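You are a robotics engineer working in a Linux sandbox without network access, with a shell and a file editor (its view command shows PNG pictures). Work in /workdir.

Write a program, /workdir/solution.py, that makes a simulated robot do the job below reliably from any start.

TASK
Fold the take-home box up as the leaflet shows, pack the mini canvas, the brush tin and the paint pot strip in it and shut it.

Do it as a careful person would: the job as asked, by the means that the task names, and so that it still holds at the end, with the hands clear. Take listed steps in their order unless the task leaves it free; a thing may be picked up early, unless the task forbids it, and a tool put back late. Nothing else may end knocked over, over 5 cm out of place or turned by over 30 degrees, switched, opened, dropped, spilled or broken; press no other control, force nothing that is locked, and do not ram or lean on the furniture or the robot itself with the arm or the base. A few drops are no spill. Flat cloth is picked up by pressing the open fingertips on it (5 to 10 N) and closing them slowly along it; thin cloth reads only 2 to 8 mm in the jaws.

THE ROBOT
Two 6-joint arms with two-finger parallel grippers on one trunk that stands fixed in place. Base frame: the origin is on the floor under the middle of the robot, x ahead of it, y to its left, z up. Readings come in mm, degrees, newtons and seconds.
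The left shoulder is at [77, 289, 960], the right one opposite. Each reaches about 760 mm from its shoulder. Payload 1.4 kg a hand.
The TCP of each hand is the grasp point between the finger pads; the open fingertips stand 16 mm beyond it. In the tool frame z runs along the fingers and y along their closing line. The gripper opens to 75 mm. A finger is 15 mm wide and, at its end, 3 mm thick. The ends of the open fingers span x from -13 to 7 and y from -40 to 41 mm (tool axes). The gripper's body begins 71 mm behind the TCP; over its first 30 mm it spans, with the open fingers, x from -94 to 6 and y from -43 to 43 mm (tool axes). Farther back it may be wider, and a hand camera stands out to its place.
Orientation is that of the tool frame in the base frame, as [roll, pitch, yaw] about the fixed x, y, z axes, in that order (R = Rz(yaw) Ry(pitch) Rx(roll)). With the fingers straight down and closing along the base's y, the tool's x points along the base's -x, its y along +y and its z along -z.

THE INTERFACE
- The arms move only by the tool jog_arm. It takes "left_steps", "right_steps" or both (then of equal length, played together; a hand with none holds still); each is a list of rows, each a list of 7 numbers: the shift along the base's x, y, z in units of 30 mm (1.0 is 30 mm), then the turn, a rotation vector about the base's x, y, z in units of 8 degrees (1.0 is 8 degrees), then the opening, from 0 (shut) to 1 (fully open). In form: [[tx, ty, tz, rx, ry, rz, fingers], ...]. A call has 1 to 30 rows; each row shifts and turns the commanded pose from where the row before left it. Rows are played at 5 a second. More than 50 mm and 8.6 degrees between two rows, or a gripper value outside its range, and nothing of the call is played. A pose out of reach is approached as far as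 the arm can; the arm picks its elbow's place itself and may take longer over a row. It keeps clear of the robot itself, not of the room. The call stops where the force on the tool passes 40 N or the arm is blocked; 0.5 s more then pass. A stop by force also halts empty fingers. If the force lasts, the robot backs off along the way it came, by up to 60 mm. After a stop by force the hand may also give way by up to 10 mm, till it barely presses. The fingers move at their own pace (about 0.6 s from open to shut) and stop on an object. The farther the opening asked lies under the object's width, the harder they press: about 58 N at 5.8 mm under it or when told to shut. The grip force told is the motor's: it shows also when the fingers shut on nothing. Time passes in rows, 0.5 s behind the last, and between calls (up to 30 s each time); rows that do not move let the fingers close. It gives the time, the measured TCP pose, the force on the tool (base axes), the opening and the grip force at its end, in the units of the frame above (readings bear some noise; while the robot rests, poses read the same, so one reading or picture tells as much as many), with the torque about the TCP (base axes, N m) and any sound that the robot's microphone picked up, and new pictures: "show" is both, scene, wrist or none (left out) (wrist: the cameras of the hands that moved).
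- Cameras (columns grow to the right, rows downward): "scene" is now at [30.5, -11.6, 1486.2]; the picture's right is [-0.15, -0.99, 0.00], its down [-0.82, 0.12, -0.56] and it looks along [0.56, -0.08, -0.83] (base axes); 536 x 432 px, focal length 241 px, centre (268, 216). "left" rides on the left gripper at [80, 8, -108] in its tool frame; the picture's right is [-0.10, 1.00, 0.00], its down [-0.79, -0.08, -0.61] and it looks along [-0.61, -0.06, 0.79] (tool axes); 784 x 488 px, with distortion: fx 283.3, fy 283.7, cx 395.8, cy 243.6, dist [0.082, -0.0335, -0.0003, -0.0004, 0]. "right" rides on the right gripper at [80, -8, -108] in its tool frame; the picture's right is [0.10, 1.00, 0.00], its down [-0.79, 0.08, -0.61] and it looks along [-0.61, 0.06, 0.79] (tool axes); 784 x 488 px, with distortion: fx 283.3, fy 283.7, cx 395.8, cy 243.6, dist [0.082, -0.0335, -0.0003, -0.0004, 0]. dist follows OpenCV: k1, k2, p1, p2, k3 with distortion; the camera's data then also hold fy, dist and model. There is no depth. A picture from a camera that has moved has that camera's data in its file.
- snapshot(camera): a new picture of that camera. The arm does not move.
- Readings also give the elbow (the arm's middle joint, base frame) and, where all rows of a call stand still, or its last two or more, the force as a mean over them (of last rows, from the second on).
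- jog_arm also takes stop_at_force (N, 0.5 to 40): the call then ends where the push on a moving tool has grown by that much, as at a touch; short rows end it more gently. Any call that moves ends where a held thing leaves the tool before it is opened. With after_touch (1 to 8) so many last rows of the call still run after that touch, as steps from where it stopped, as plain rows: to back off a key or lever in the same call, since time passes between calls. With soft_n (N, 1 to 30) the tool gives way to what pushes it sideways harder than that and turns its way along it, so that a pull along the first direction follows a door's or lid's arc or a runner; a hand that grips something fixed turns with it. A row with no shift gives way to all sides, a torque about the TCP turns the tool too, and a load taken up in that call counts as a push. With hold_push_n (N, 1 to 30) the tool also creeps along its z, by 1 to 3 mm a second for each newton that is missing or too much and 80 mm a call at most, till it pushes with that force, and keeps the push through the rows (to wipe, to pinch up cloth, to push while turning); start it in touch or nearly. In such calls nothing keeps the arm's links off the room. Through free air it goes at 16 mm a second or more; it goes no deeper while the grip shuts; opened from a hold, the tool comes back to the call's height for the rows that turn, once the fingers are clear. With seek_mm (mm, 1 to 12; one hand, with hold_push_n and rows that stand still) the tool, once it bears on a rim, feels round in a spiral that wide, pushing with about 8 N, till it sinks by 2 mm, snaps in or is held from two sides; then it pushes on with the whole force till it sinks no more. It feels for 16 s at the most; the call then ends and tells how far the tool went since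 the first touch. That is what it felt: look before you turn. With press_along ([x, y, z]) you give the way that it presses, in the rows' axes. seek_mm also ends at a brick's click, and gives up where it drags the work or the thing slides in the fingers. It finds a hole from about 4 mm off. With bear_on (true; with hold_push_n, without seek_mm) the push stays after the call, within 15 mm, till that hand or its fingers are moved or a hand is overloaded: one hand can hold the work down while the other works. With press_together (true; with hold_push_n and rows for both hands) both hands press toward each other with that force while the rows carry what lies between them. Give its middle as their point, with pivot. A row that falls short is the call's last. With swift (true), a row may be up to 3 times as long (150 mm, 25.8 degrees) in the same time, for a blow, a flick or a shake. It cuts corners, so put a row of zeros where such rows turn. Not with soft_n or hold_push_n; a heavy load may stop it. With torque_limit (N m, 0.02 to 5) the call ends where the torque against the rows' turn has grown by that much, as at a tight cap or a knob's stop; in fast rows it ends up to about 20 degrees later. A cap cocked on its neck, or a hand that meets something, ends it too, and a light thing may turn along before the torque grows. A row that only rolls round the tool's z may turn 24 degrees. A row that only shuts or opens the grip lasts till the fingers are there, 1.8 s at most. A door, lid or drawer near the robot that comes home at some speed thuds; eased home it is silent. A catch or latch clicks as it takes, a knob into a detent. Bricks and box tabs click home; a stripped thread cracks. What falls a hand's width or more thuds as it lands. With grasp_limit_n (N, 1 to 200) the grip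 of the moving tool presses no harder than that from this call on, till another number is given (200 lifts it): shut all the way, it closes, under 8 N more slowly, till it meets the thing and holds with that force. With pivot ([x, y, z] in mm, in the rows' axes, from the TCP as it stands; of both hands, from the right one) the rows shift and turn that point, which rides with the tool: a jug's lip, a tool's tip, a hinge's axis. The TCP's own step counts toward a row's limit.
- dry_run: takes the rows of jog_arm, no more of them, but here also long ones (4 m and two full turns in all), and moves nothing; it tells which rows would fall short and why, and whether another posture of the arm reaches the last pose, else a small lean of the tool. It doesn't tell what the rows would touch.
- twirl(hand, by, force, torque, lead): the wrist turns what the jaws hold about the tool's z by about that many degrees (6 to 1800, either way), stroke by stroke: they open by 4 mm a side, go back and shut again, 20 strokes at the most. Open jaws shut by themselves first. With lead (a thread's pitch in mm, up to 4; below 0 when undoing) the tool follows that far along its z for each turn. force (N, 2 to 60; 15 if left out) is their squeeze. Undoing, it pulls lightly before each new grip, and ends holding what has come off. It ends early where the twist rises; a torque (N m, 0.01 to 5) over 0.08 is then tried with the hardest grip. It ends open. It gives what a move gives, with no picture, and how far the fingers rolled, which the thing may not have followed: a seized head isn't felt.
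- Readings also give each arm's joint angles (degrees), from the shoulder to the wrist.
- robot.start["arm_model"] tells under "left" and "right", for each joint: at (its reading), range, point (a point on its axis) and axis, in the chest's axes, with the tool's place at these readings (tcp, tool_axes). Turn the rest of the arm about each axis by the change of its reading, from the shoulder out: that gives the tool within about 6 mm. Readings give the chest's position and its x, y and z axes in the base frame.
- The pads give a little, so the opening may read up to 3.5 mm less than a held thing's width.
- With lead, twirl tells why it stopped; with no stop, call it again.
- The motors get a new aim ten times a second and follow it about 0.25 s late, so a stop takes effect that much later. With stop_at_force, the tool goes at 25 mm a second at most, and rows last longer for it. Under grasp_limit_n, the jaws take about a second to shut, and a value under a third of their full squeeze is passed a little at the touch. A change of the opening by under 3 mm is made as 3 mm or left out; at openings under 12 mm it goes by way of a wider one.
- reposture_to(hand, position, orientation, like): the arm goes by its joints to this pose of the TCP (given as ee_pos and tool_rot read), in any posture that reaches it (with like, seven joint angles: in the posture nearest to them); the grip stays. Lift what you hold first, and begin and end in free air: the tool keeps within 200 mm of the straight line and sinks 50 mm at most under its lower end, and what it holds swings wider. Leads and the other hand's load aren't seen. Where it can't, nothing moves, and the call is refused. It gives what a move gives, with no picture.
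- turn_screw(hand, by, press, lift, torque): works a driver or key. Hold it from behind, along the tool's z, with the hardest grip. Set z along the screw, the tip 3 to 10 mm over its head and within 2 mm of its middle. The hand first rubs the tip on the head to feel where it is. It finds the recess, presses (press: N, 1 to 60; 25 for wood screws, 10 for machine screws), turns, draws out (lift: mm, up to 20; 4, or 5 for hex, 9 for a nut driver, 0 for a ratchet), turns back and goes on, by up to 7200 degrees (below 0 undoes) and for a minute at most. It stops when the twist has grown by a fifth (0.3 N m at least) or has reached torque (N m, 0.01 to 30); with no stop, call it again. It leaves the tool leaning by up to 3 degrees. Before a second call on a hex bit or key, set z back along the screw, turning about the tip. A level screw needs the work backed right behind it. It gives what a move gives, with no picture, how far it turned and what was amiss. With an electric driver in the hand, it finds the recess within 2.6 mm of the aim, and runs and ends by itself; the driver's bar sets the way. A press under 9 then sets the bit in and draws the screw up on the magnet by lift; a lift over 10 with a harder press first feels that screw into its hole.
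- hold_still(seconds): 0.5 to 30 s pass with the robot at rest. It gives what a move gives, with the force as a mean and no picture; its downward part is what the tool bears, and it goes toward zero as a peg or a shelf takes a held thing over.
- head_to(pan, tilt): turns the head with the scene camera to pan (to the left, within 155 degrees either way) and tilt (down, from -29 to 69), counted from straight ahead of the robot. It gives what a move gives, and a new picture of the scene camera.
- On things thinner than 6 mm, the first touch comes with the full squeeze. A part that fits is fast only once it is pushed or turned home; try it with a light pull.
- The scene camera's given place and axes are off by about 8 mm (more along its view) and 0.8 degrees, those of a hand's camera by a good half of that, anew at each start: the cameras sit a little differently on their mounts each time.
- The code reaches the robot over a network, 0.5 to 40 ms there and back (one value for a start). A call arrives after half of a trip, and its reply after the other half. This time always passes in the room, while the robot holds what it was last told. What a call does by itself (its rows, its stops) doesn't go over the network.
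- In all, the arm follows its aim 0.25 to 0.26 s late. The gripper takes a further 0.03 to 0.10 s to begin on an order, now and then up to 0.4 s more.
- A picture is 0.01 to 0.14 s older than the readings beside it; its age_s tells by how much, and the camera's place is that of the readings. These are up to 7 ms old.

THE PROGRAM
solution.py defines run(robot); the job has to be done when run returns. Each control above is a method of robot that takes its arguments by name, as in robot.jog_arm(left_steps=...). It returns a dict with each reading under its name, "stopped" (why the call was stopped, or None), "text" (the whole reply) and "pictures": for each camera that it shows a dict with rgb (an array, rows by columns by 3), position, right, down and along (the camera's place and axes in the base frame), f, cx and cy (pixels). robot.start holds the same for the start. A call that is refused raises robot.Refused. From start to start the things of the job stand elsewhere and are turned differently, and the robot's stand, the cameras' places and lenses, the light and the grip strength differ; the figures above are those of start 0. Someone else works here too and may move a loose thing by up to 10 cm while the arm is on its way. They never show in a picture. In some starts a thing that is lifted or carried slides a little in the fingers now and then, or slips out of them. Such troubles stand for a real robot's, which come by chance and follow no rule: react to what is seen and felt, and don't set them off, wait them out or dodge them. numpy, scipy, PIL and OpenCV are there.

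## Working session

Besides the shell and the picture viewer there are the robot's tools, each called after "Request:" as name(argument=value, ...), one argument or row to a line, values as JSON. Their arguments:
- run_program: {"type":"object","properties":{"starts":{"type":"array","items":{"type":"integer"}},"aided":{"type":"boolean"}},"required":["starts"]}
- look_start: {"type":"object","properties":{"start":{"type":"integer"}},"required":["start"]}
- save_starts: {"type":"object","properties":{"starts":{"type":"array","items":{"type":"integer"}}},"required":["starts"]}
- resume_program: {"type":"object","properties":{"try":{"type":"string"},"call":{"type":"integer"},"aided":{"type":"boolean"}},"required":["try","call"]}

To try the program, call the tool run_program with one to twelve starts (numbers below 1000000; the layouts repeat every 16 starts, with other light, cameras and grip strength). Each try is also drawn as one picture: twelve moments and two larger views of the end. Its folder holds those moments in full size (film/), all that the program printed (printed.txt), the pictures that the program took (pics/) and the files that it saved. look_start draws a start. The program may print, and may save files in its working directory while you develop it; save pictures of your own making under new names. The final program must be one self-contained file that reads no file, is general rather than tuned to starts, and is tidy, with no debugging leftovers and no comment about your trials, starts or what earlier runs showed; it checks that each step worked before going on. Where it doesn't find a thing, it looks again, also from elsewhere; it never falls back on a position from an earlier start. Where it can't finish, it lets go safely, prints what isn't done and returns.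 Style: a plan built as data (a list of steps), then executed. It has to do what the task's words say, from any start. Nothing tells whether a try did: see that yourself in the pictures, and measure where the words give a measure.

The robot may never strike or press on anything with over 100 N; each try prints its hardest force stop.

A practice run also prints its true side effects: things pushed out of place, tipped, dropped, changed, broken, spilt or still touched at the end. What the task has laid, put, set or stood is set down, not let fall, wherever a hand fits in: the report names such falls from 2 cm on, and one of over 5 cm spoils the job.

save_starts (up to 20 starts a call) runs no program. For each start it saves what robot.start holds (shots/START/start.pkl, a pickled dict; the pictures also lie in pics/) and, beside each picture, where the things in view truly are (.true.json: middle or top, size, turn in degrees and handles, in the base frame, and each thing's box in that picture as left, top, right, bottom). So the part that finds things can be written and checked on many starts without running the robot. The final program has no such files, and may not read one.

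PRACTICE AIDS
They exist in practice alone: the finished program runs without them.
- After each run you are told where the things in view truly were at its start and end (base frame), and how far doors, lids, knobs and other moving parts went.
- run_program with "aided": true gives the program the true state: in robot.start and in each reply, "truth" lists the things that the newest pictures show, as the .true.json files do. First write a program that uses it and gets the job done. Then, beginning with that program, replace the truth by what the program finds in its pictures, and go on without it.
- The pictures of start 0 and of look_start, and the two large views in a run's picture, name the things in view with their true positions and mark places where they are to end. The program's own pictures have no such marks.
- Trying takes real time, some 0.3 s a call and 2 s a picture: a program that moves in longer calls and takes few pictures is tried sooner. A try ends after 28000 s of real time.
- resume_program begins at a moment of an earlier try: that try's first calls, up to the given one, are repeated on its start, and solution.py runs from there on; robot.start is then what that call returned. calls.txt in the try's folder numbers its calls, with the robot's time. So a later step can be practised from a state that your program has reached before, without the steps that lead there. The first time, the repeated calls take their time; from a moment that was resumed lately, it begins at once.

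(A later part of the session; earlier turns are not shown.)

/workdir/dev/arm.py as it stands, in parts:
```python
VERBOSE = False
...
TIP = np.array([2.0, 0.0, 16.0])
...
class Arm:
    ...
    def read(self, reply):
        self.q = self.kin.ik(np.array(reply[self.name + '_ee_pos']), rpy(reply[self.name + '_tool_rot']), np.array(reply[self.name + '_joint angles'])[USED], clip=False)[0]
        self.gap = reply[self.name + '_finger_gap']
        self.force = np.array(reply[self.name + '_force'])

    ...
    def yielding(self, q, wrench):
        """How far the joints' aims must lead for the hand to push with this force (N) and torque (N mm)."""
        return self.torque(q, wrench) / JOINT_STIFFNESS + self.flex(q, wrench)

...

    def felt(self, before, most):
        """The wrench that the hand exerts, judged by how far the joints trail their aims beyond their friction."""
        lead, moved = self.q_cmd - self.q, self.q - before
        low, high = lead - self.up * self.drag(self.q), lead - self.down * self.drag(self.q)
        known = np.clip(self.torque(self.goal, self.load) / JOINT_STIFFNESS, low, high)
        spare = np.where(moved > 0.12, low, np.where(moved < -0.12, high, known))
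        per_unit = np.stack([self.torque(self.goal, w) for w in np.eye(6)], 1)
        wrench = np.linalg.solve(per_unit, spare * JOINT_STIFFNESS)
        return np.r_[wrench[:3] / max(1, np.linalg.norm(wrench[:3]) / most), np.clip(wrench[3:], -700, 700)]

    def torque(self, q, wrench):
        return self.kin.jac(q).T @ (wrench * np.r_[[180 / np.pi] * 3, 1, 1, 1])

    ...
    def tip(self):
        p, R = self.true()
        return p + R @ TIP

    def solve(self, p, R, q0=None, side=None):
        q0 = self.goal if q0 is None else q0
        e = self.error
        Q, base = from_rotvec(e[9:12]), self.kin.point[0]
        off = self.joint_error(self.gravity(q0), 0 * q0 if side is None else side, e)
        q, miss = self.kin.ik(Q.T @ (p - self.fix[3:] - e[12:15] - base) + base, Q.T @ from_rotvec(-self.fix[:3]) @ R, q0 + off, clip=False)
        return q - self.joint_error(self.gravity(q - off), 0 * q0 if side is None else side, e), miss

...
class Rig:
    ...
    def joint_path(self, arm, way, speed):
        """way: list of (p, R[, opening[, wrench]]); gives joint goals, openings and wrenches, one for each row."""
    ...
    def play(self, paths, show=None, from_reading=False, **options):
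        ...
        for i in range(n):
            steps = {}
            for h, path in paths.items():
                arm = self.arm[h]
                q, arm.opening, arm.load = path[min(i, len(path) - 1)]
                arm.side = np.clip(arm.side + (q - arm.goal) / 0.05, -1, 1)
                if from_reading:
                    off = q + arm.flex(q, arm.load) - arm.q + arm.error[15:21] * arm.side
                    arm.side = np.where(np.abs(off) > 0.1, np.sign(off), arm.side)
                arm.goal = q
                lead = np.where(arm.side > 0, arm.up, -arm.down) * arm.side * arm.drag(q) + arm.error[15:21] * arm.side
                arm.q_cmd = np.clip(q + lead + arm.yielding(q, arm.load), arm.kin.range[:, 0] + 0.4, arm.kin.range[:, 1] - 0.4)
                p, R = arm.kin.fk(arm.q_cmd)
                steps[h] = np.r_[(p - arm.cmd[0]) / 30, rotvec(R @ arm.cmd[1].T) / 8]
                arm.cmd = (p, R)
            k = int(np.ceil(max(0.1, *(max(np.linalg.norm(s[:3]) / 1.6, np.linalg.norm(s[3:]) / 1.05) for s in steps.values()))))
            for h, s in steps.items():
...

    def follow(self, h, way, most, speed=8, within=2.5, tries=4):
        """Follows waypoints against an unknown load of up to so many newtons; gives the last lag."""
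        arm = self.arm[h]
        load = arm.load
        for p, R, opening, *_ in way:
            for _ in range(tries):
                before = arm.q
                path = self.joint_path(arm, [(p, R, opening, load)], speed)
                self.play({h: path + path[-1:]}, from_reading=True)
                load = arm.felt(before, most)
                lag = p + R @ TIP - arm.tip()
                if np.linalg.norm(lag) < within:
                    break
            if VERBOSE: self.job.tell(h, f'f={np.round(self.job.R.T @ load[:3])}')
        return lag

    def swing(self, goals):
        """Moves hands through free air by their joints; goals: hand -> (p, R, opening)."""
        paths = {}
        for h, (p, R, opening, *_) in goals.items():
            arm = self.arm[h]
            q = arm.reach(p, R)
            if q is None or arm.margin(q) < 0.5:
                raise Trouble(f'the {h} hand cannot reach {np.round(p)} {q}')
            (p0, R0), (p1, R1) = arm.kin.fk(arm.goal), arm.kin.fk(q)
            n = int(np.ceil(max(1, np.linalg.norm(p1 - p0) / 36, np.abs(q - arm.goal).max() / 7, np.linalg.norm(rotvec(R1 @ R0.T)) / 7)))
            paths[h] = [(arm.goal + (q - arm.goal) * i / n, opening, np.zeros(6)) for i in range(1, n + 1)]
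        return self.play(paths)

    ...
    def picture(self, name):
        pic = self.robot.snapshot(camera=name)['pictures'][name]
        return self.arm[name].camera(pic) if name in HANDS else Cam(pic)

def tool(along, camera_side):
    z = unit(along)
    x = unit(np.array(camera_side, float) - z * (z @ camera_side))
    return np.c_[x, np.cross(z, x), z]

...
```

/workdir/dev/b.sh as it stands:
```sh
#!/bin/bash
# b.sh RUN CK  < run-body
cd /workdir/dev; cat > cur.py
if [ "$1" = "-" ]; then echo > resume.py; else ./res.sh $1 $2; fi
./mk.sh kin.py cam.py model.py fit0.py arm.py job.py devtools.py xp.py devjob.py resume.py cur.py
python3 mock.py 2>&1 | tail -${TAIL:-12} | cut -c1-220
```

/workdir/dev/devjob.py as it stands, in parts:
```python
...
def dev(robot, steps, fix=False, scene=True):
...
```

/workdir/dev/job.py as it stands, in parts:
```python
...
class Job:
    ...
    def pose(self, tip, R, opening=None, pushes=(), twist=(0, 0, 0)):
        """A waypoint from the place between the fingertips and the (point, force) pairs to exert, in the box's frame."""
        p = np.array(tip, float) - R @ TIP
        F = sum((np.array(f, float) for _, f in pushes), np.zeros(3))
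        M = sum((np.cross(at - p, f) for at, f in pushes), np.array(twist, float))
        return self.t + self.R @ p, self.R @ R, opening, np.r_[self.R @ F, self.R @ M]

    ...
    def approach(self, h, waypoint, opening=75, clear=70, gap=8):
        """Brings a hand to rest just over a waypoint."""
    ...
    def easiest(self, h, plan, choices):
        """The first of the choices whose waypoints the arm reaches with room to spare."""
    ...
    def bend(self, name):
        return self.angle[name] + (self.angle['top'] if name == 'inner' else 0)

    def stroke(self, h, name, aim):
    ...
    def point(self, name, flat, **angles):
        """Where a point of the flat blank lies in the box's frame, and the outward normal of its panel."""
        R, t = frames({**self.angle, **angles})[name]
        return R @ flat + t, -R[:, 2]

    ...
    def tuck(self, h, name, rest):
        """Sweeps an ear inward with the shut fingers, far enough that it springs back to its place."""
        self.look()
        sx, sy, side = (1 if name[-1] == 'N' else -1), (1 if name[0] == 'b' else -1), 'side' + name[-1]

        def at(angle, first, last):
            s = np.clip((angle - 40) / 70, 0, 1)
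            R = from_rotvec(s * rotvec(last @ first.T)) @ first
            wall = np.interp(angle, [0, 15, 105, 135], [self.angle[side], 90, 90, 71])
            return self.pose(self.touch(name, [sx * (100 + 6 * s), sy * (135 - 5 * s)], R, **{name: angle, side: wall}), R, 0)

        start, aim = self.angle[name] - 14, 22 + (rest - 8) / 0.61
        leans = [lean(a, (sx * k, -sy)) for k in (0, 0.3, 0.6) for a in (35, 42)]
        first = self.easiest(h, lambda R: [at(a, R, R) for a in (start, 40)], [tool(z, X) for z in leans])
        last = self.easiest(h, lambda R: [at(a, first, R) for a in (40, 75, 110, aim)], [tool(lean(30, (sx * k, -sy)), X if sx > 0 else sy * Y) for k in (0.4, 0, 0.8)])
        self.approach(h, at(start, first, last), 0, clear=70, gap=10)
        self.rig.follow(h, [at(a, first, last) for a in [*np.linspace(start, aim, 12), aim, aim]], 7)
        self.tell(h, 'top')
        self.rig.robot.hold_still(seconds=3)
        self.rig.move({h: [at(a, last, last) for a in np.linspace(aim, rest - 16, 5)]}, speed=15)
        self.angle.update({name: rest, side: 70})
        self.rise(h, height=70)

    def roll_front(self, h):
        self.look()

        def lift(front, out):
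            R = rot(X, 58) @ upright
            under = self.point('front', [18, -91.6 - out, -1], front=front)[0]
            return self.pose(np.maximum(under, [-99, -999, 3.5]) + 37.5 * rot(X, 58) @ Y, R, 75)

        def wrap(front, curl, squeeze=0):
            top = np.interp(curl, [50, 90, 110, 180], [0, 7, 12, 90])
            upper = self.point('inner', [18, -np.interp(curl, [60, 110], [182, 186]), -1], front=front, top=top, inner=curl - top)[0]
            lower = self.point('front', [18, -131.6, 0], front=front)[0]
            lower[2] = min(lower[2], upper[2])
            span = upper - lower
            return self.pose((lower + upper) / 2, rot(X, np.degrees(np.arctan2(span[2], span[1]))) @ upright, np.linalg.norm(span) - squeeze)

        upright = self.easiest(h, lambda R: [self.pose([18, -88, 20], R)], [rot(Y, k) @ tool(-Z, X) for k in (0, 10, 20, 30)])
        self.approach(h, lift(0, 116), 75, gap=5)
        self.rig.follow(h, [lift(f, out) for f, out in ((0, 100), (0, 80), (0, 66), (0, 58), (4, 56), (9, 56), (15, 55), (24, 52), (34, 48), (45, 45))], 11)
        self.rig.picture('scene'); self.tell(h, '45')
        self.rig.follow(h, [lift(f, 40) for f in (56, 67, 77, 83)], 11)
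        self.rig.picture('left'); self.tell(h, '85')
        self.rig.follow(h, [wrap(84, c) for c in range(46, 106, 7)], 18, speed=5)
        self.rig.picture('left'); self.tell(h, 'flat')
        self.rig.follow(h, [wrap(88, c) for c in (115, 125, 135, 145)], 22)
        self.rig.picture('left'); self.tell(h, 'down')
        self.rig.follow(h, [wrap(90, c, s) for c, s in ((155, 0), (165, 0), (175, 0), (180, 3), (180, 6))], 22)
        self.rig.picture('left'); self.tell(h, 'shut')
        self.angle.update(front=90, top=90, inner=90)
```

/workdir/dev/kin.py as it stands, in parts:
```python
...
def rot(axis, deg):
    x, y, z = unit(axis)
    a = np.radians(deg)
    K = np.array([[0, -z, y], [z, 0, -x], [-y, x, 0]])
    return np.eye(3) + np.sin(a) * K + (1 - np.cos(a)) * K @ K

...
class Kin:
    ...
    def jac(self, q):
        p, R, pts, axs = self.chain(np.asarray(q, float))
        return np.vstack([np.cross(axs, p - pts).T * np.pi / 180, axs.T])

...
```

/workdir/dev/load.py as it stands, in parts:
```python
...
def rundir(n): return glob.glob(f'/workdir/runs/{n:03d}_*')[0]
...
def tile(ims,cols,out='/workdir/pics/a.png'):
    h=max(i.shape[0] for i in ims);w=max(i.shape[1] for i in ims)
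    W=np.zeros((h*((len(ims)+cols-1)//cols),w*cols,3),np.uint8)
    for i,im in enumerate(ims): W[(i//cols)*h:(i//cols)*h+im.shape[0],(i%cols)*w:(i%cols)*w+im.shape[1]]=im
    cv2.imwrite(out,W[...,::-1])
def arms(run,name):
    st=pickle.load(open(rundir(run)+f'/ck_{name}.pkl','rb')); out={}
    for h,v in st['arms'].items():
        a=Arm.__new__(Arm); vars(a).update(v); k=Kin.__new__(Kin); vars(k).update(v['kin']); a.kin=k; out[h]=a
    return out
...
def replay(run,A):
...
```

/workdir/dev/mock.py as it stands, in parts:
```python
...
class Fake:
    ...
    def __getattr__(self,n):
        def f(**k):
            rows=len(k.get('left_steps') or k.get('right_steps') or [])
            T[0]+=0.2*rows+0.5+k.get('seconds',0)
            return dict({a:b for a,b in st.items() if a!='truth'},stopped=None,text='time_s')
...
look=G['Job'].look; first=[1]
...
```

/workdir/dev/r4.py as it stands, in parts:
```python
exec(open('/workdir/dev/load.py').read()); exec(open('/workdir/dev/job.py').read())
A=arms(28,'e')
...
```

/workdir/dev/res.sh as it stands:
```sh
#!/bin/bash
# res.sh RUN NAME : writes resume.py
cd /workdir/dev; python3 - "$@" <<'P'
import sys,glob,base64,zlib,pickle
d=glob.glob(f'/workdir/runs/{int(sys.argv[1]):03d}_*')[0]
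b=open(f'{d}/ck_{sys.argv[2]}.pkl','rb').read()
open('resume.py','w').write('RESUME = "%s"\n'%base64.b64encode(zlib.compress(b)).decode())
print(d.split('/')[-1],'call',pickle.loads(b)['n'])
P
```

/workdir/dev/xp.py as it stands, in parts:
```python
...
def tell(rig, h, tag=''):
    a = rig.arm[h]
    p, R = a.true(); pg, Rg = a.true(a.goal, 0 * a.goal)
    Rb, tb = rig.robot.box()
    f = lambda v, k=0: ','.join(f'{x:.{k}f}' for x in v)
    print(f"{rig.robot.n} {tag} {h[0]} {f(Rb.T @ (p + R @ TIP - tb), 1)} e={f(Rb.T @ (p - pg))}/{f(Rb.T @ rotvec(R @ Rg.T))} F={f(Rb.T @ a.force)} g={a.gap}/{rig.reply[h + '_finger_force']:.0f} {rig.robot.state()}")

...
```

Request:
resume_program(
  try="029_start3",
  call=198,
  aided=true,
)

```text
start 3: the program ran to its end; ended at 617 s after 128 calls; force stops 0; side effects: kit box is still touched; picture: runs/035_start3/film.png
truly, at the start (base frame, mm): take-home box middle [417.0, -124.0, 731.0], turned 177.0 degrees; mini canvas middle [399.0, 162.0, 738.0], turned -160.0 degrees; take-home box inside top [417.0, -126.0, 733.0], turned 177.0 degrees; brush tin middle [417.0, 246.0, 738.0], turned 3.0 degrees; paint pot strip middle [281.0, 88.0, 739.0], turned -134.0 degrees; take-home box inner wall middle [427.0, 54.0, 731.0], turned to -0.0 degrees (shut 90.0, open 0.0); take-home box right side middle [304.0, -118.0, 731.0], turned to 0.0 degrees (shut 90.0, open 0.0); take-home box wall top middle [425.0, 24.0, 731.0], turned to -0.0 degrees (shut 90.0, open 0.0); take-home box right front ear middle [311.0, 0.0, 731.0], turned to -0.0 degrees (shut 90.0, open 0.0); take-home box front wall middle [423.0, -6.0, 731.0], turned to -0.0 degrees (shut 90.0, open 0.0); take-home box right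 back ear middle [298.0, -235.0, 731.0], turned to 0.0 degrees (shut 90.0, open 0.0); take-home box back wall middle [411.0, -242.0, 731.0], turned to -0.0 degrees (shut 90.0, open 0.0); take-home box left front ear middle [536.0, -12.0, 731.0], turned to -0.0 degrees (shut 90.0, open 0.0); take-home box left side middle [530.0, -130.0, 731.0], turned to 0.0 degrees (shut 90.0, open 0.0); box leaflet middle [657.0, 44.0, 863.0], turned -90.0 degrees; take-home box right lid wing middle [302.0, -353.0, 731.0], turned to 0.0 degrees (shut 90.0, open 0.0)
truly, at the end (base frame, mm): take-home box middle [406.0, -294.0, 731.0], turned 166.0 degrees; mini canvas middle [399.0, 162.0, 738.0], turned -160.0 degrees; take-home box inside top [406.0, -296.0, 733.0], turned 166.0 degrees; brush tin middle [417.0, 246.0, 738.0], turned 3.0 degrees; paint pot strip middle [281.0, 88.0, 739.0], turned -134.0 degrees; take-home box front wall middle [433.0, -185.0, 748.0], turned to 38.8 degrees (shut 90.0, open 0.0); take-home box right front ear middle [364.0, -189.0, 765.0], turned to 82.2 degrees (shut 90.0, open 0.0); take-home box wall top middle [439.0, -162.0, 767.0], turned to 1.5 degrees (shut 90.0, open 0.0); take-home box inner wall middle [438.0, -166.0, 795.0], turned to 63.2 degrees (shut 90.0, open 0.0); take-home box left front ear middle [492.0, -220.0, 765.0], turned to 82.5 degrees (shut 90.0, open 0.0); take-home box right side middle [315.0, -272.0, 757.0], turned to 73.6 degrees (shut 90.0, open 0.0); take-home box left side middle [497.0, -317.0, 757.0], turned to 74.1 degrees (shut 90.0, open 0.0); take-home box right back ear middle [322.0, -360.0, 765.0], turned to 97.5 degrees (shut 90.0, open 0.0); take-home box left back ear middle [448.0, -397.0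, 765.0], turned to 86.2 degrees (shut 90.0, open 0.0); take-home box back wall middle [378.0, -409.0, 731.0], turned to 0.0 degrees (shut 90.0, open 0.0); take-home box lid middle [351.0, -519.0, 731.0], turned to -0.0 degrees (shut 90.0, open 0.0)
truly, parts that move: take-home box inner wall turns from 90 (shut) to 0 (open) degrees: -0 at the start, -0 to 116.4 on the way, 63.2 at the end; take-home box right side turns from 90 (shut) to 0 (open) degrees: 0 at the start, 0 to 76.3 on the way, 73.6 at the end; take-home box wall top turns from 90 (shut) to 0 (open) degrees: -0 at the start, -4.5 to 4.7 on the way, 1.5 at the end; take-home box right front ear turns from 90 (shut) to 0 (open) degrees: -0 at the start, -0 to 117.4 on the way, 82.2 at the end; take-home box front wall turns from 90 (shut) to 0 (open) degrees: -0 at the start, -0 to 89.6 on the way, 38.8 at the end; take-home box right back ear turns from 90 (shut) to 0 (open) degrees: 0 at the start, 0 to 98.6 on the way, 97.5 at the end; take-home box back wall turns from 90 (shut) to 0 (open) degrees: -0 at the start, -0.1 to 0.2 on the way, 0 at the end; take-home box left front ear turns from 90 (shut) to 0 (open) degrees: -0 at the start, -0 to 116.3 on the way, 82.5 at the end
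-5/-0,-1,-1 F=1,-3,-3 g=74.7/2 front=74
252 f=[11.  0. -3.] l 38.4,-82.7,65.5 e=21,-2,-7/-1,-4,-3 F=2,-3,1 g=74.5/1 front=72 inner=54
253 85 l 38.4,-82.7,65.5 e=21,-2,-7/-1,-4,-3 F=2,-3,1 g=74.5/1 
   ! 256 stopped in row 2 (left hand): the held thing left the tool; the commanded pose is now the  []
257 f=[ 1. -1. -1.] l 18.9,-103.6,55.6 e=6,-5,-8/-1,-2,-1 F=-1,-0,-2 g=47.7/0 front=63 top=2 inner=72 box=401,-200,731,176,0
261 f=[-7.  2. -0.] l 10.1,-97.2,60.4 e=-3,-0,-2/-0,0,1 F=-0,-2,-3 g=47.8/0 front=72 inner=64
265 f=[ 1. -0.  0.] l 9.9,-96.5,60.8 e=-2,0,-0/-0,1,0 F=-1,-1,2 g=44.9/1 inner=66
269 f=[-3.  1. -2.] l -16.3,-104.5,65.0 e=-25,-0,5/-0,4,4 F=-1,-0,1 g=44.8/0 front=62 inner=70 box=397,-210,731,176,0
273 f=[-2.  1. -1.] l 1.7,-103.7,61.6 e=-2,3,3/1,1,0 F=0,0,1 g=44.8/0 inner=77 box=393,-213,731,177,0
275 f=[-7.  3. -2.] l 4.1,-108.0,55.6 e=-0,-2,-1/-1,-0,0 F=3,-2,1 g=44.8/0 front=58 top=4 inner=88
279 f=[-6.  1. -3.] l -3.8,-103.4,56.6 e=-8,2,2/0,2,1 F=1,-1,3 g=41.9/0 front=59 inner=91
283 f=[-5.  1. -3.] l -5.4,-102.0,56.3 e=-9,3,4/0,2,1 F=1,-3,3 g=41.9/0 fearN=86 fearF=85 inner=94
287 f=[ 3. -1. -5.] l -4.7,-97.9,57.3 e=-9,6,7/1,2,0 F=-2,-1,5 g=39.0/0 fearN=92 fearF=91 front=65
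288 flat l -4.7,-97.9,57.3 e=-9,6,7/1,2,0 F=-2,-1,5 g=39.0/0 
292 f=[ 6. -2. -0.] l 28.1,-178.5,13.6 e=39,-71,-32/-15,-11,1 F=0,-0,0 g=36.0/0 sideN=76 sideF=75 fearN=76 fearF=81 front=34 top=2 inner=71 box=385,-217,732,-177,0
296 f=[ 8. -8. -1.] l 52.4,-173.1,38.2 e=-1,-1,-4/-0,0,-0 F=0,-0,-2 g=36.0/0 sideN=74 sideF=74 fearN=82 fearF=83 front=45 inner=63 box=407,-292,732,167,0
300 f=[ 16. -15.  -3.] l -14.0,-120.1,84.7 e=-66,49,46/12,16,0 F=-4,3,-0 g=32.0/0 bearF=86 front=56 inner=66
304 f=[-16.  15.   1.] l -11.2,-123.2,75.9 e=-64,48,42/12,16,1 F=-2,1,-0 g=28.9/0 front=57
305 down l -11.2,-123.2,75.9 e=-64,48,42/12,16,1 F=-2,1,-0 g=28.9/0 
309 f=[-16.  15.   1.] l 49.7,-176.4,29.0 e=-6,-1,2/1,1,0 F=3,-1,0 g=23.9/0 front=44 inner=63
313 f=[ 16. -15.   1.] l 115.5,-222.2,16.6 e=55,-40,-7/-10,-13,0 F=-4,1,-0 g=18.9/0 front=48 box=406,-294,731,166,0
317 f=[ 16. -15.  -3.] l 68.1,-192.2,15.1 e=10,-9,-6/-3,-2,-1 F=-1,-1,1 g=13.9/0 front=39
321 f=[ 12. -12.  -5.] l 112.8,-224.2,16.3 e=52,-38,-4/-9,-12,-0 F=-2,2,-0 g=7.8/0 
325 f=[ 15. -15.  -7.] l 56.3,-185.4,16.9 e=-1,-2,-3/-0,-0,-0 F=-1,2,0 g=3.7/0 
326 shut l 56.3,-185.4,16.9 e=-1,-2,-3/-0,-0,-0 F=-1,2,0 g=3.7/0 
CKPT r 326
sideN=74 sideF=74 fearN=82 fearF=82 bearN=98 bearF=86 front=39 top=2 inner=63 box=406,-294,731,166,0
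```

```bash
cd /workdir; python3 - <<'E'
exec(open('/workdir/dev/load.py').read())
A=arms(28,'e'); np.set_printoptions(precision=1)
for d,B,ang in replay(35,A):
    a=A['left']
    if 202<=d['n']<=222: print(d['n'],len(d['kw'].get('left_steps',[])),'err',a.q-a.goal,'cmd',a.q_cmd-a.goal,'side',a.side.astype(int))
print(a.up,a.down)
E
```

```text
202 7 err [ 0.   0.1 -1.3  2.7  1.  -0.7] cmd [ 0.7  1.  -1.1 -0.6  0.4  0.5] side [ 1  1 -1 -1  0  1]
203 4 err [ 0.1  0.2 -1.4  2.   0.8 -0.5] cmd [ 0.8  1.   0.5 -1.7 -0.9  1.1] side [ 1  1  1 -1 -1  1]
204 4 err [ 0.1 -0.2 -0.5  1.4  0.1 -0.4] cmd [ 0.8  1.   0.5 -1.7  0.7  1.1] side [ 1  1  1 -1  1  1]
205 4 err [ 0.7  0.   0.3 -0.2 -0.9 -1.4] cmd [ 1.3  1.4  0.1 -2.9 -0.4 -0.1] side [ 1  1 -1 -1  1  1]
206 2 err [-0.3  0.2 -0.  -0.3  0.3  0.2] cmd [-0.6  1.5 -0.2 -2.6  0.9  1.4] side [-1  1 -1  0  1  1]
207 3 err [ 0.2  0.1 -0.3  0.7  0.4 -0.1] cmd [ 0.9  1.4 -0.2 -2.7  0.8  1.2] side [ 1  1 -1 -1  1  1]
208 3 err [-0.3  0.2  0.3  0.7  0.1 -1.1] cmd [ 1.3  1.6  0.3 -2.4 -0.  -0.2] side [ 1  1 -1 -1  1  1]
209 2 err [ 0.   0.2  0.2  0.5  0.1 -1.1] cmd [ 1.9  1.6  0.1 -2.9 -0.3  0.4] side [ 1  1 -1 -1  1  1]
210 2 err [ 0.1  0.2  0.2  0.4  0.2 -1. ] cmd [ 2.2  1.6 -0.1 -3.  -0.2  1.1] side [ 1  1 -1 -1  1  1]
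211 2 err [ 0.2  0.3  0.1  0.4  0.2 -0.5] cmd [ 2.4  1.7 -0.2 -3.  -1.6  1.8] side [ 1  1 -1 -1 -1  1]
212 2 err [-0.   0.2  0.3  0.5  0.5  0.2] cmd [ 2.5  1.8 -0.3 -3.   0.2  2.3] side [ 1  1 -1 -1  1  1]
213 2 err [0.  0.2 0.2 0.7 0.4 0.2] cmd [ 2.8  1.8 -0.6 -3.6 -1.8  2.2] side [ 1  1 -1 -1 -1  1]
214 2 err [ 0.1  0.2  0.2  0.7  0.5 -0.2] cmd [ 3.3  2.1 -0.6 -4.4  0.2 -0.4] side [ 1  1 -1 -1 -1 -1]
215 2 err [ 0.1  0.3  0.1  0.7  0.3 -0.1] cmd [ 3.3  2.1 -0.7 -4.2 -0.4  1.4] side [ 1  1 -1 -1 -1  1]
216 2 err [ 0.   0.7 -0.1  0.5  0.4 -0.2] cmd [ 3.2 -1.1  0.3 -4.6 -0.1  1.5] side [ 1 -1  1 -1 -1  1]
217 3 err [ 0.3  0.5 -0.1  0.7  0.1 -1.7] cmd [ 4.  -1.4  1.9 -1.  -6.5 -0.2] side [ 1 -1  1 -1 -1  1]
218 2 err [ 0.3  0.4  0.   0.6 -0.1 -1.9] cmd [ 3.9 -1.7  1.9 -0.9 -7.7 -0. ] side [ 1 -1  1 -1 -1  1]
219 2 err [ 2.1  0.3  0.4  0.9 -3.3 -1.9] cmd [ 3.8 -2.2  1.7 -1.7 -8.8  0.3] side [ 1 -1  1 -1 -1  1]
220 2 err [ 1.3  1.   0.4  0.7 -3.5 -2.2] cmd [ 1.5 -2.3  0.7 -1.4 -6.1 -0. ] side [-1 -1 -1 -1  1  1]
221 2 err [ 1.1  0.3  0.4  1.3 -3.9 -1.9] cmd [ 0.9 -3.   0.6 -1.8 -7.6  0.3] side [-1 -1 -1 -1  1  1]
222 2 err [ 1.   0.4  0.3  1.3 -4.2 -1.8] cmd [ 0.7 -3.   0.6 -1.6 -7.3  0.2] side [-1 -1 -1 -1  1  1]
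[0.5 0.5 0.3 0.6 0.7 0.7] [-0.3 -1.3 -1.  -0.4 -0.8 -0.6]
```

```bash
cd /workdir/dev; python3 - <<'E'
s=open('arm.py').read()
a=s.index('    def follow(self'); b=s.index('    def swing(self')
s=s[:a]+'''    def follow(self, h, way, most, speed=8, within=3.0, tries=4):
        """Follows waypoints against an unknown load, pushing the harder the more the hand lags; gives the last lag."""
        arm = self.arm[h]
        force = arm.load[:3]
        for p, R, opening, *_ in way:
            lever = np.vstack([np.eye(3), np.cross(R @ TIP, np.eye(3)).T])
            for n in range(tries):
                path = self.joint_path(arm, [(p, R, opening, lever @ force)], speed)
                self.play({h: path + path[-1:]}, from_reading=True)
                lag = p + R @ TIP - arm.tip()
                give = np.stack([(arm.kin.jac(arm.goal) @ arm.yielding(arm.goal, w))[:3] for w in lever.T], 1)
                force = force + 0.7 * np.linalg.solve(give + 0.3 * np.eye(3), lag)
                force = force / max(1, np.linalg.norm(force) / most)
                if np.linalg.norm(lag) < within:
                    break
            if VERBOSE: self.job.tell(h, f'{n} f={np.round(self.job.R.T @ force)}')
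        return lag

'''+s[b:]
a=s.index('    def felt(self'); b=s.index('    def torque(self')
s=s[:a]+s[b:]
s=s.replace("np.where(np.abs(off) > 0.1, np.sign(off), arm.side)","np.where(np.abs(off) > 0.15, np.sign(off), arm.side)")
open('arm.py','w').write(s)
E
TAIL=30 ./b.sh 29 e2 <<'E' | grep -v choice
STEPS=[(verbose,1),('roll_front','left'),('ck','r')]
def run(robot): dev(robot, STEPS)
E
```

```text
029_start3 call 198
  near: ('roll_front', 'left') [('l fing inner', 2), ('l body inner', 10)]

mock ok: sim 44s cpu 0.6s
```

Request:
resume_program(
  try="029_start3",
  call=198,
  aided=true,
)

```text
start 3: the program ran to its end; ended at 600 s after 119 calls; force stops 0; side effects: kit box is still touched; kit box inner is still touched; picture: runs/036_start3/film.png
truly, at the start (base frame, mm): take-home box middle [417.0, -124.0, 731.0], turned 177.0 degrees; mini canvas middle [399.0, 162.0, 738.0], turned -160.0 degrees; take-home box inside top [417.0, -126.0, 733.0], turned 177.0 degrees; brush tin middle [417.0, 246.0, 738.0], turned 3.0 degrees; paint pot strip middle [281.0, 88.0, 739.0], turned -134.0 degrees; take-home box inner wall middle [427.0, 54.0, 731.0], turned to -0.0 degrees (shut 90.0, open 0.0); take-home box right side middle [304.0, -118.0, 731.0], turned to 0.0 degrees (shut 90.0, open 0.0); take-home box wall top middle [425.0, 24.0, 731.0], turned to -0.0 degrees (shut 90.0, open 0.0); take-home box right front ear middle [311.0, 0.0, 731.0], turned to -0.0 degrees (shut 90.0, open 0.0); take-home box front wall middle [423.0, -6.0, 731.0], turned to -0.0 degrees (shut 90.0, open 0.0); take-home box right back ear middle [298.0, -235.0, 731.0], turned to 0.0 degrees (shut 90.0, open 0.0); take-home box back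 wall middle [411.0, -242.0, 731.0], turned to -0.0 degrees (shut 90.0, open 0.0); take-home box left front ear middle [536.0, -12.0, 731.0], turned to -0.0 degrees (shut 90.0, open 0.0); take-home box left side middle [530.0, -130.0, 731.0], turned to 0.0 degrees (shut 90.0, open 0.0); box leaflet middle [657.0, 44.0, 863.0], turned -90.0 degrees; take-home box right lid wing middle [302.0, -353.0, 731.0], turned to 0.0 degrees (shut 90.0, open 0.0)
truly, at the end (base frame, mm): take-home box middle [403.0, -197.0, 731.0], turned 173.0 degrees; mini canvas middle [399.0, 162.0, 738.0], turned -160.0 degrees; take-home box inside top [403.0, -199.0, 733.0], turned 173.0 degrees; brush tin middle [417.0, 246.0, 738.0], turned 3.0 degrees; paint pot strip middle [281.0, 88.0, 739.0], turned -134.0 degrees; take-home box wall top middle [414.0, -107.0, 788.0], turned to 6.0 degrees (shut 90.0, open 0.0); take-home box inner wall middle [411.0, -134.0, 790.0], turned to 84.8 degrees (shut 90.0, open 0.0); take-home box front wall middle [414.0, -107.0, 758.0], turned to 90.9 degrees (shut 90.0, open 0.0); take-home box right front ear middle [351.0, -104.0, 763.0], turned to 92.9 degrees (shut 90.0, open 0.0); take-home box right back ear middle [330.0, -273.0, 763.0], turned to 98.3 degrees (shut 90.0, open 0.0); take-home box left back ear middle [454.0, -294.0, 763.0], turned to 87.1 degrees (shut 90.0, open 0.0); take-home box back wall middle [389.0, -315.0, 731.0], turned to 0.0 degrees (shut 90.0, open 0.0); take-home box left front ear middle [476.0, -119.0, 763.0], turned to 92.9 degrees (shut 90.0, open 0.0); take-home box left side middle [494.0, -208.0, 758.0], turned to 79.0 degrees (shut 90.0, open 0.0); take-home box right side middle [312.0, -186.0, 758.0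], turned to 79.2 degrees (shut 90.0, open 0.0); take-home box lid middle [375.0, -427.0, 731.0], turned to -0.0 degrees (shut 90.0, open 0.0)
truly, parts that move: take-home box inner wall turns from 90 (shut) to 0 (open) degrees: -0 at the start, -0 to 111.6 on the way, 84.8 at the end; take-home box right side turns from 90 (shut) to 0 (open) degrees: 0 at the start, 0 to 84.4 on the way, 79.2 at the end; take-home box wall top turns from 90 (shut) to 0 (open) degrees: -0 at the start, -0 to 10.2 on the way, 6 at the end; take-home box right front ear turns from 90 (shut) to 0 (open) degrees: -0 at the start, -0 to 111.3 on the way, 92.9 at the end; take-home box front wall turns from 90 (shut) to 0 (open) degrees: -0 at the start, -0 to 94.6 on the way, 90.9 at the end; take-home box right back ear turns from 90 (shut) to 0 (open) degrees: 0 at the start, 0 to 98.6 on the way, 98.3 at the end; take-home box back wall turns from 90 (shut) to 0 (open) degrees: -0 at the start, -0 to 0.2 on the way, 0 at the end; take-home box left front ear turns from 90 (shut) to 0 (open) degrees: -0 at the start, -0 to 110.7 on the way, 92.9 at the end
ow 7 (left hand): the arm was blocked (hand on something outside); the command []
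300 3 f=[ -2.  -1. -22.] l 15.7,-73.3,56.4 e=-1,3,5/1,0,-0 F=1,-3,3 g=25.3/5 sideN=84 sideF=84 fearN=108 fearF=108 top=9 inner=93
   ! 301 stopped in row 7 (left hand): the arm was blocked (hand on something outside); the command []
   ! 302 stopped in row 7 (left hand): the arm was blocked (hand on something outside); the command []
   ! 303 stopped in row 6 (left hand): the arm was blocked (hand on something outside); the command []
   ! 304 stopped in row 6 (left hand): the arm was blocked (hand on something outside); the command []
304 3 f=[ -2.   1. -22.] l 16.2,-77.9,54.4 e=-1,2,5/1,0,-0 F=5,-3,2 g=20.1/4 sideN=82 sideF=82 fearN=91 fearF=91 front=90 top=8 inner=106
   ! 305 stopped in row 6 (left hand): the arm was blocked (hand on something outside); the command []
   ! 306 stopped in row 6 (left hand): the arm was blocked (hand on something outside); the command []
   ! 307 stopped in row 6 (left hand): the arm was blocked (hand on something outside); the command []
   ! 308 stopped in row 8 (left hand): the arm was blocked (hand on something outside); the command []
308 3 f=[ -2.   2. -22.] l 15.7,-80.6,56.8 e=-0,2,5/0,0,-0 F=3,-4,2 g=15.6/7 inner=110
   ! 309 stopped in row 6 (left hand): the arm was blocked (hand on something outside); the command []
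   ! 310 stopped in row 6 (left hand): the arm was blocked (hand on something outside); the command []
   ! 311 stopped in row 7 (left hand): the arm was blocked (hand on something outside); the command []
   ! 312 stopped in row 6 (left hand): the arm was blocked (hand on something outside); the command []
312 3 f=[ -3.   3. -22.] l 15.0,-84.3,60.4 e=-0,1,5/0,0,-0 F=2,-2,5 g=8.8/8 top=9 inner=112
   ! 313 stopped in row 6 (left hand): the arm was blocked (hand on something outside); the command []
   ! 314 stopped in row 7 (left hand): the arm was blocked (hand on something outside); the command []
   ! 315 stopped in row 7 (left hand): the arm was blocked (hand on something outside); the command []
   ! 316 stopped in row 6 (left hand): the arm was blocked (hand on something outside); the command []
316 3 f=[ -3.   3. -22.] l 14.0,-83.8,64.2 e=-0,1,5/0,0,-0 F=1,-2,5 g=3.8/0 sideN=79 sideF=79 fearN=93 fearF=93 top=6 inner=85 box=403,-197,731,173,0
317 shut l 14.0,-83.8,64.2 e=-0,1,5/0,0,-0 F=1,-2,5 g=3.8/0 
CKPT r 317
sideN=79 sideF=79 fearN=93 fearF=93 bearN=98 bearF=87 front=91 top=6 inner=85 box=403,-197,731,173,0
```

```bash
cd /workdir; sed -n 2,52p runs/036_start3/printed.txt | sed 's/stopped in row.*blocked.*/BLOCKED/' | cut -c1-140; python3 - <<'E'
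exec(open('/workdir/dev/load.py').read())
import glob
fs=sorted(glob.glob(rundir(36)+'/pics/*left.png')); print(fs)
tile([cv2.imread(f)[:400,100:700,::-1] for f in fs[1:3]],2)
E
```

```text
204 0 f=[ 0.  0. -0.] l 16.6,-171.4,37.3 e=-1,0,2/-0,0,-0 F=1,-1,2 g=74.4/0 sideN=70 sideF=71 fearN=82 fearF=83 bearN=99 bearF=87 inner=56 b
205 0 f=[ 0.  0. -0.] l 17.9,-151.0,36.6 e=-0,1,1/-0,-0,-0 F=2,-1,2 g=74.4/0 
206 0 f=[-0.  0. -1.] l 18.7,-137.9,35.5 e=1,-0,0/-0,-0,-0 F=2,0,2 g=74.4/0 
210 3 f=[ 0.  4. -0.] l 17.0,-131.9,32.6 e=-1,-2,-2/-1,-0,1 F=-0,-4,0 g=74.6/1 front=2
214 3 f=[-0.  7.  0.] l 17.2,-131.1,32.2 e=-1,-3,-3/-1,-0,1 F=3,-9,2 g=74.9/2 
218 3 f=[1. 9. 2.] l 16.8,-130.5,35.5 e=-1,-3,-4/-1,-0,1 F=-1,-10,-3 g=75.0/3 front=5
222 3 f=[ 1. 11.  2.] l 17.2,-129.6,42.6 e=-1,-3,-2/-1,-0,0 F=-0,-11,-3 g=75.0/3 front=12
226 3 f=[-0. 11.  1.] l 17.1,-128.2,48.8 e=-1,-6,-3/-1,-1,1 F=4,-14,-0 g=75.0/3 front=18 box=402,-193,731,173,0
230 3 f=[ 1.  1. -0.] l 17.7,-107.9,61.9 e=-2,7,4/0,0,-1 F=-2,1,-2 g=74.5/0 front=44
231 0 f=[1. 0. 0.] l 17.8,-105.8,61.6 e=-1,1,-2/-0,0,-0 F=-2,-0,-3 g=74.5/0 
232 45 l 17.8,-105.8,61.6 e=-1,1,-2/-0,0,-0 F=-2,-0,-3 g=74.5/0 
236 3 f=[1. 2. 1.] l 19.0,-99.0,61.7 e=-0,-1,-3/-1,-0,-0 F=-2,-1,-3 g=74.6/1 front=51
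238 1 f=[1. 2. 1.] l 20.4,-92.0,66.7 e=1,-1,-2/-0,0,-0 F=0,-3,-3 g=74.6/1 front=63
242 3 f=[0. 3. 2.] l 20.1,-85.3,69.3 e=1,-0,-2/-1,-0,-0 F=-2,-2,-4 g=74.7/2 front=73
243 0 f=[0. 3. 2.] l 20.4,-80.4,72.2 e=1,0,-0/-0,-0,-0 F=3,-6,0 g=74.7/1 fearN=86 fearF=86 front=80
244 85 l 20.4,-80.4,72.2 e=1,0,-0/-0,-0,-0 F=3,-6,0 g=74.7/1 
248 3 f=[ 2.  0. -6.] l 15.3,-85.6,81.9 e=-4,4,18/2,1,-2 F=1,-2,10 g=46.9/0 fearN=92 fearF=92 front=89 inner=52
252 3 f=[ -1.   3. -15.] l 14.7,-84.5,80.6 e=-5,4,18/2,2,-1 F=2,-5,17 g=46.2/0 fearN=90 fearF=90
256 3 f=[ 3.  1. -8.] l 15.0,-90.8,48.7 e=-3,-3,-12/-3,-1,2 F=-5,0,4 g=46.6/2 front=82 top=4 inner=73
260 3 f=[ 2.  2. -4.] l 24.6,-88.8,48.0 e=6,-2,-11/-2,-2,0 F=-3,-0,1 g=46.2/0 fearN=96 fearF=96 front=85
264 3 f=[-0.  2. -2.] l 23.9,-86.1,51.7 e=5,-1,-6/-1,-1,-0 F=-1,-0,-1 g=43.3/0 sideN=71 sideF=72 fearN=98 fearF=97 front=87 inner=72
266 1 f=[-0.  1. -1.] l 18.3,-82.0,56.5 e=0,2,0/-0,-0,-1 F=2,-1,-1 g=43.3/1 fearN=93 fearF=93 inner=70
270 3 f=[-0.  0. -3.] l 16.3,-80.4,58.0 e=-2,2,3/0,0,-0 F=1,-1,4 g=43.4/1 
274 3 f=[ 0. -0. -5.] l 15.7,-78.4,57.6 e=-2,4,5/1,0,-0 F=0,-1,6 g=40.6/1 fearN=98 fearF=97 front=88 inner=72
278 3 f=[ 0. -2. -7.] l 16.3,-75.8,56.6 e=-3,5,6/1,0,-0 F=1,-1,9 g=40.8/2 sideN=74 sideF=74 fearN=102 fearF=102 front=91 inner=75
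279 flat l 16.3,-75.8,56.6 e=-3,5,6/1,0,-0 F=1,-1,9 g=40.8/2 
283 3 f=[ -1.  -1. -13.] l 16.5,-70.9,56.1 e=-3,7,11/2,-0,-0 F=2,-2,16 g=37.2/2 sideN=76 sideF=76 fearN=110 fearF=109 front=95 top=6 inner=7
287 3 f=[ -1.  -2. -21.] l 14.3,-70.3,55.8 e=-5,8,13/2,0,-0 F=1,-2,24 g=34.5/1 sideN=79 sideF=78 fearN=111 fearF=111 top=9 inner=80
   ! 288 BLOCKED
291 3 f=[ -1.  -3. -22.] l 16.9,-69.6,54.0 e=-2,9,16/3,0,-0 F=2,-1,24 g=32.4/5 sideN=80 sideF=80 inner=84
295 3 f=[ -2.  -3. -22.] l 15.9,-70.8,51.8 e=-3,10,19/3,0,-0 F=1,2,26 g=31.7/14 sideN=82 sideF=82 fearN=110 fearF=109 front=93 top=6 inner=9
296 down l 15.9,-70.8,51.8 e=-3,10,19/3,0,-0 F=1,2,26 g=31.7/14 
   ! 297 BLOCKED
   ! 298 BLOCKED
   ! 299 BLOCKED
   ! 300 BLOCKED
300 3 f=[ -2.  -1. -22.] l 15.7,-73.3,56.4 e=-1,3,5/1,0,-0 F=1,-3,3 g=25.3/5 sideN=84 sideF=84 fearN=108 fearF=108 top=9 inner=93
   ! 301 BLOCKED
   ! 302 BLOCKED
   ! 303 BLOCKED
   ! 304 BLOCKED
304 3 f=[ -2.   1. -22.] l 16.2,-77.9,54.4 e=-1,2,5/1,0,-0 F=5,-3,2 g=20.1/4 sideN=82 sideF=82 fearN=91 fearF=91 front=90 top=8 inner=106
   ! 305 BLOCKED
   ! 306 BLOCKED
   ! 307 BLOCKED
   ! 308 BLOCKED
308 3 f=[ -2.   2. -22.] l 15.7,-80.6,56.8 e=-0,2,5/0,0,-0 F=3,-4,2 g=15.6/7 inner=110
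   ! 309 BLOCKED
   ! 310 BLOCKED
   ! 311 BLOCKED
   ! 312 BLOCKED
['/workdir/runs/036_start3/pics/293_left.png', '/workdir/runs/036_start3/pics/329_left.png', '/workdir/runs/036_start3/pics/347_left.png', '/workdir/runs/036_start3/pics/369_left.png']
```

View /workdir/pics/a.png

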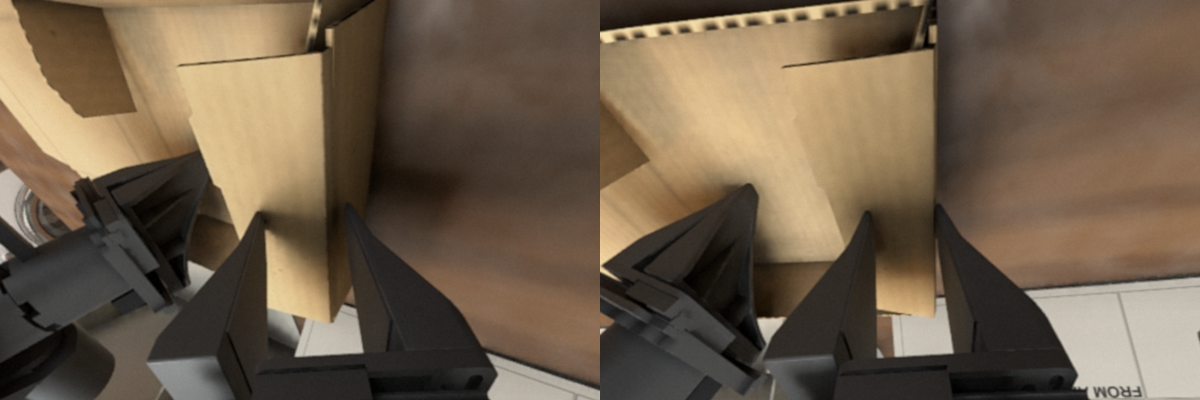

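```bash
cd /workdir/dev; python3 - <<'E'
s=open('job.py').read()
a=s.index('    def roll_front(self'); 
s=s[:a]+'''    def roll_front(self, h):
        self.look()
        rest = self.bend('inner')

        def jaws(lower, tilt, gap):
            return self.pose(lower + gap / 2 * rot(X, tilt) @ Y, rot(X, tilt) @ upright, gap)

        def lift(front, out, tilt=58, gap=75):
            return jaws(np.maximum(self.point('front', [18, -91.6 - out, -1], front=front)[0], [-99, -999, 3.5]), tilt, gap)

        def span(front, curl):
            top = np.interp(curl, [50, 90, 120, 180], [0, 5, 10, 90])
            upper = self.point('inner', [18, -np.interp(curl, [60, 110], [183, 187]), -1], front=front, top=top, inner=curl - top)[0]
            lower = self.point('front', [18, -137, -1], front=front)[0]
            lower[2] = min(lower[2], upper[2])
            return lower, np.degrees(np.arctan2(*(upper - lower)[:0:-1])), np.linalg.norm(upper - lower)

        upright = self.easiest(h, lambda R: [self.pose([18, -88, 20], R)], [rot(Y, k) @ tool(-Z, X) for k in (0, 10, 20, 30)])
        self.approach(h, lift(0, 116), 75, gap=5)
        self.rig.follow(h, [lift(f, out) for f, out in ((0, 100), (0, 80), (0, 66), (0, 59), (4, 57), (9, 56), (15, 55), (24, 53), (34, 50), (45, 47))], 8, tries=1)
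        self.rig.follow(h, [lift(f, 45) for f in (56, 67, 77, 84)], 8, tries=2)
        self.rig.picture('left'); self.tell(h, '85')
        _, tilt, gap = span(84, rest - 12)
        self.rig.follow(h, [lift(84, 45, 58 + (tilt - 58) * min(1, 2 * s), 75 + (gap - 75) * s) for s in np.linspace(0, 1, 8)[1:]], 8, tries=1)
        self.rig.follow(h, [jaws(*span(85, c)) for c in np.linspace(rest - 5, 105, 8)], 14, speed=5, tries=2)
        self.rig.picture('left'); self.tell(h, 'flat')
        self.rig.follow(h, [jaws(*span(88, c)) for c in (112, 120, 128, 136, 144)], 16, tries=3)
        self.rig.picture('left'); self.tell(h, 'down')
        self.rig.follow(h, [jaws(*span(90, c)) for c in (152, 160, 168, 175, 180)], 16, tries=3)
        self.rig.picture('left'); self.tell(h, 'shut')
        self.angle.update(front=90, top=90, inner=90)
'''
s=s.replace("[self.angle[side], 90, 90, 71]","[self.angle[side], 90, 90, self.angle[side] - 6]").replace("self.angle.update({name: rest, side: 70})","self.angle[name] = rest")
s=s.replace("[tool(z, X) for z in leans])","[tool(z, X + (sx > 0) * (sy > 0) * 1.4 * Y) for z in leans])").replace("X if sx > 0 else sy * Y)","X + (sy > 0) * 1.4 * Y if sx > 0 else sy * Y)")
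open('job.py','w').write(s)
E
TAIL=30 ./b.sh 27 n <<'E' | grep -v choice
def once(job,h,name,aim):
    job.look(); job.stroke(h,name,aim); job.tell(h,'rest')
STEPS=[('drag','right',(10,0),(405,-200)),(once,'right','sideN',162),(once,'right','sideF',162),('ck','s'),('crease','right','inner',50),('ck','i')]
def run(robot): dev(robot, STEPS)
E
```

```text
027_start3 call 87
stroke sideN from 77 to 162 tilt 48 lean -28 side 1 score 1
  near: (<function once at 0x7f89165d2f20>, 'right', 'sideN') [('r body bearN', 0), ('r fing bearN', 0), ('r fing sideN', 0), ('r body table', 2)]
stroke sideF from 76 to 162 tilt 48 lean 0 side 1 score 8
  near: (<function once at 0x7f89165d2f20>, 'right', 'sideF') [('r fing sideN', 1), ('r fing bearN', 2), ('r body bearN', 10), ('r fing sideF', 11)]
stroke inner from -0 to 44 tilt 44 lean 0 side -1 score 8
stroke inner from 24 to 94 tilt 48 lean 0 side -1 score 8
  near: ('crease', 'right', 'inner') [('r body sideF', 9)]

mock ok: sim 103s cpu 1.6s
```

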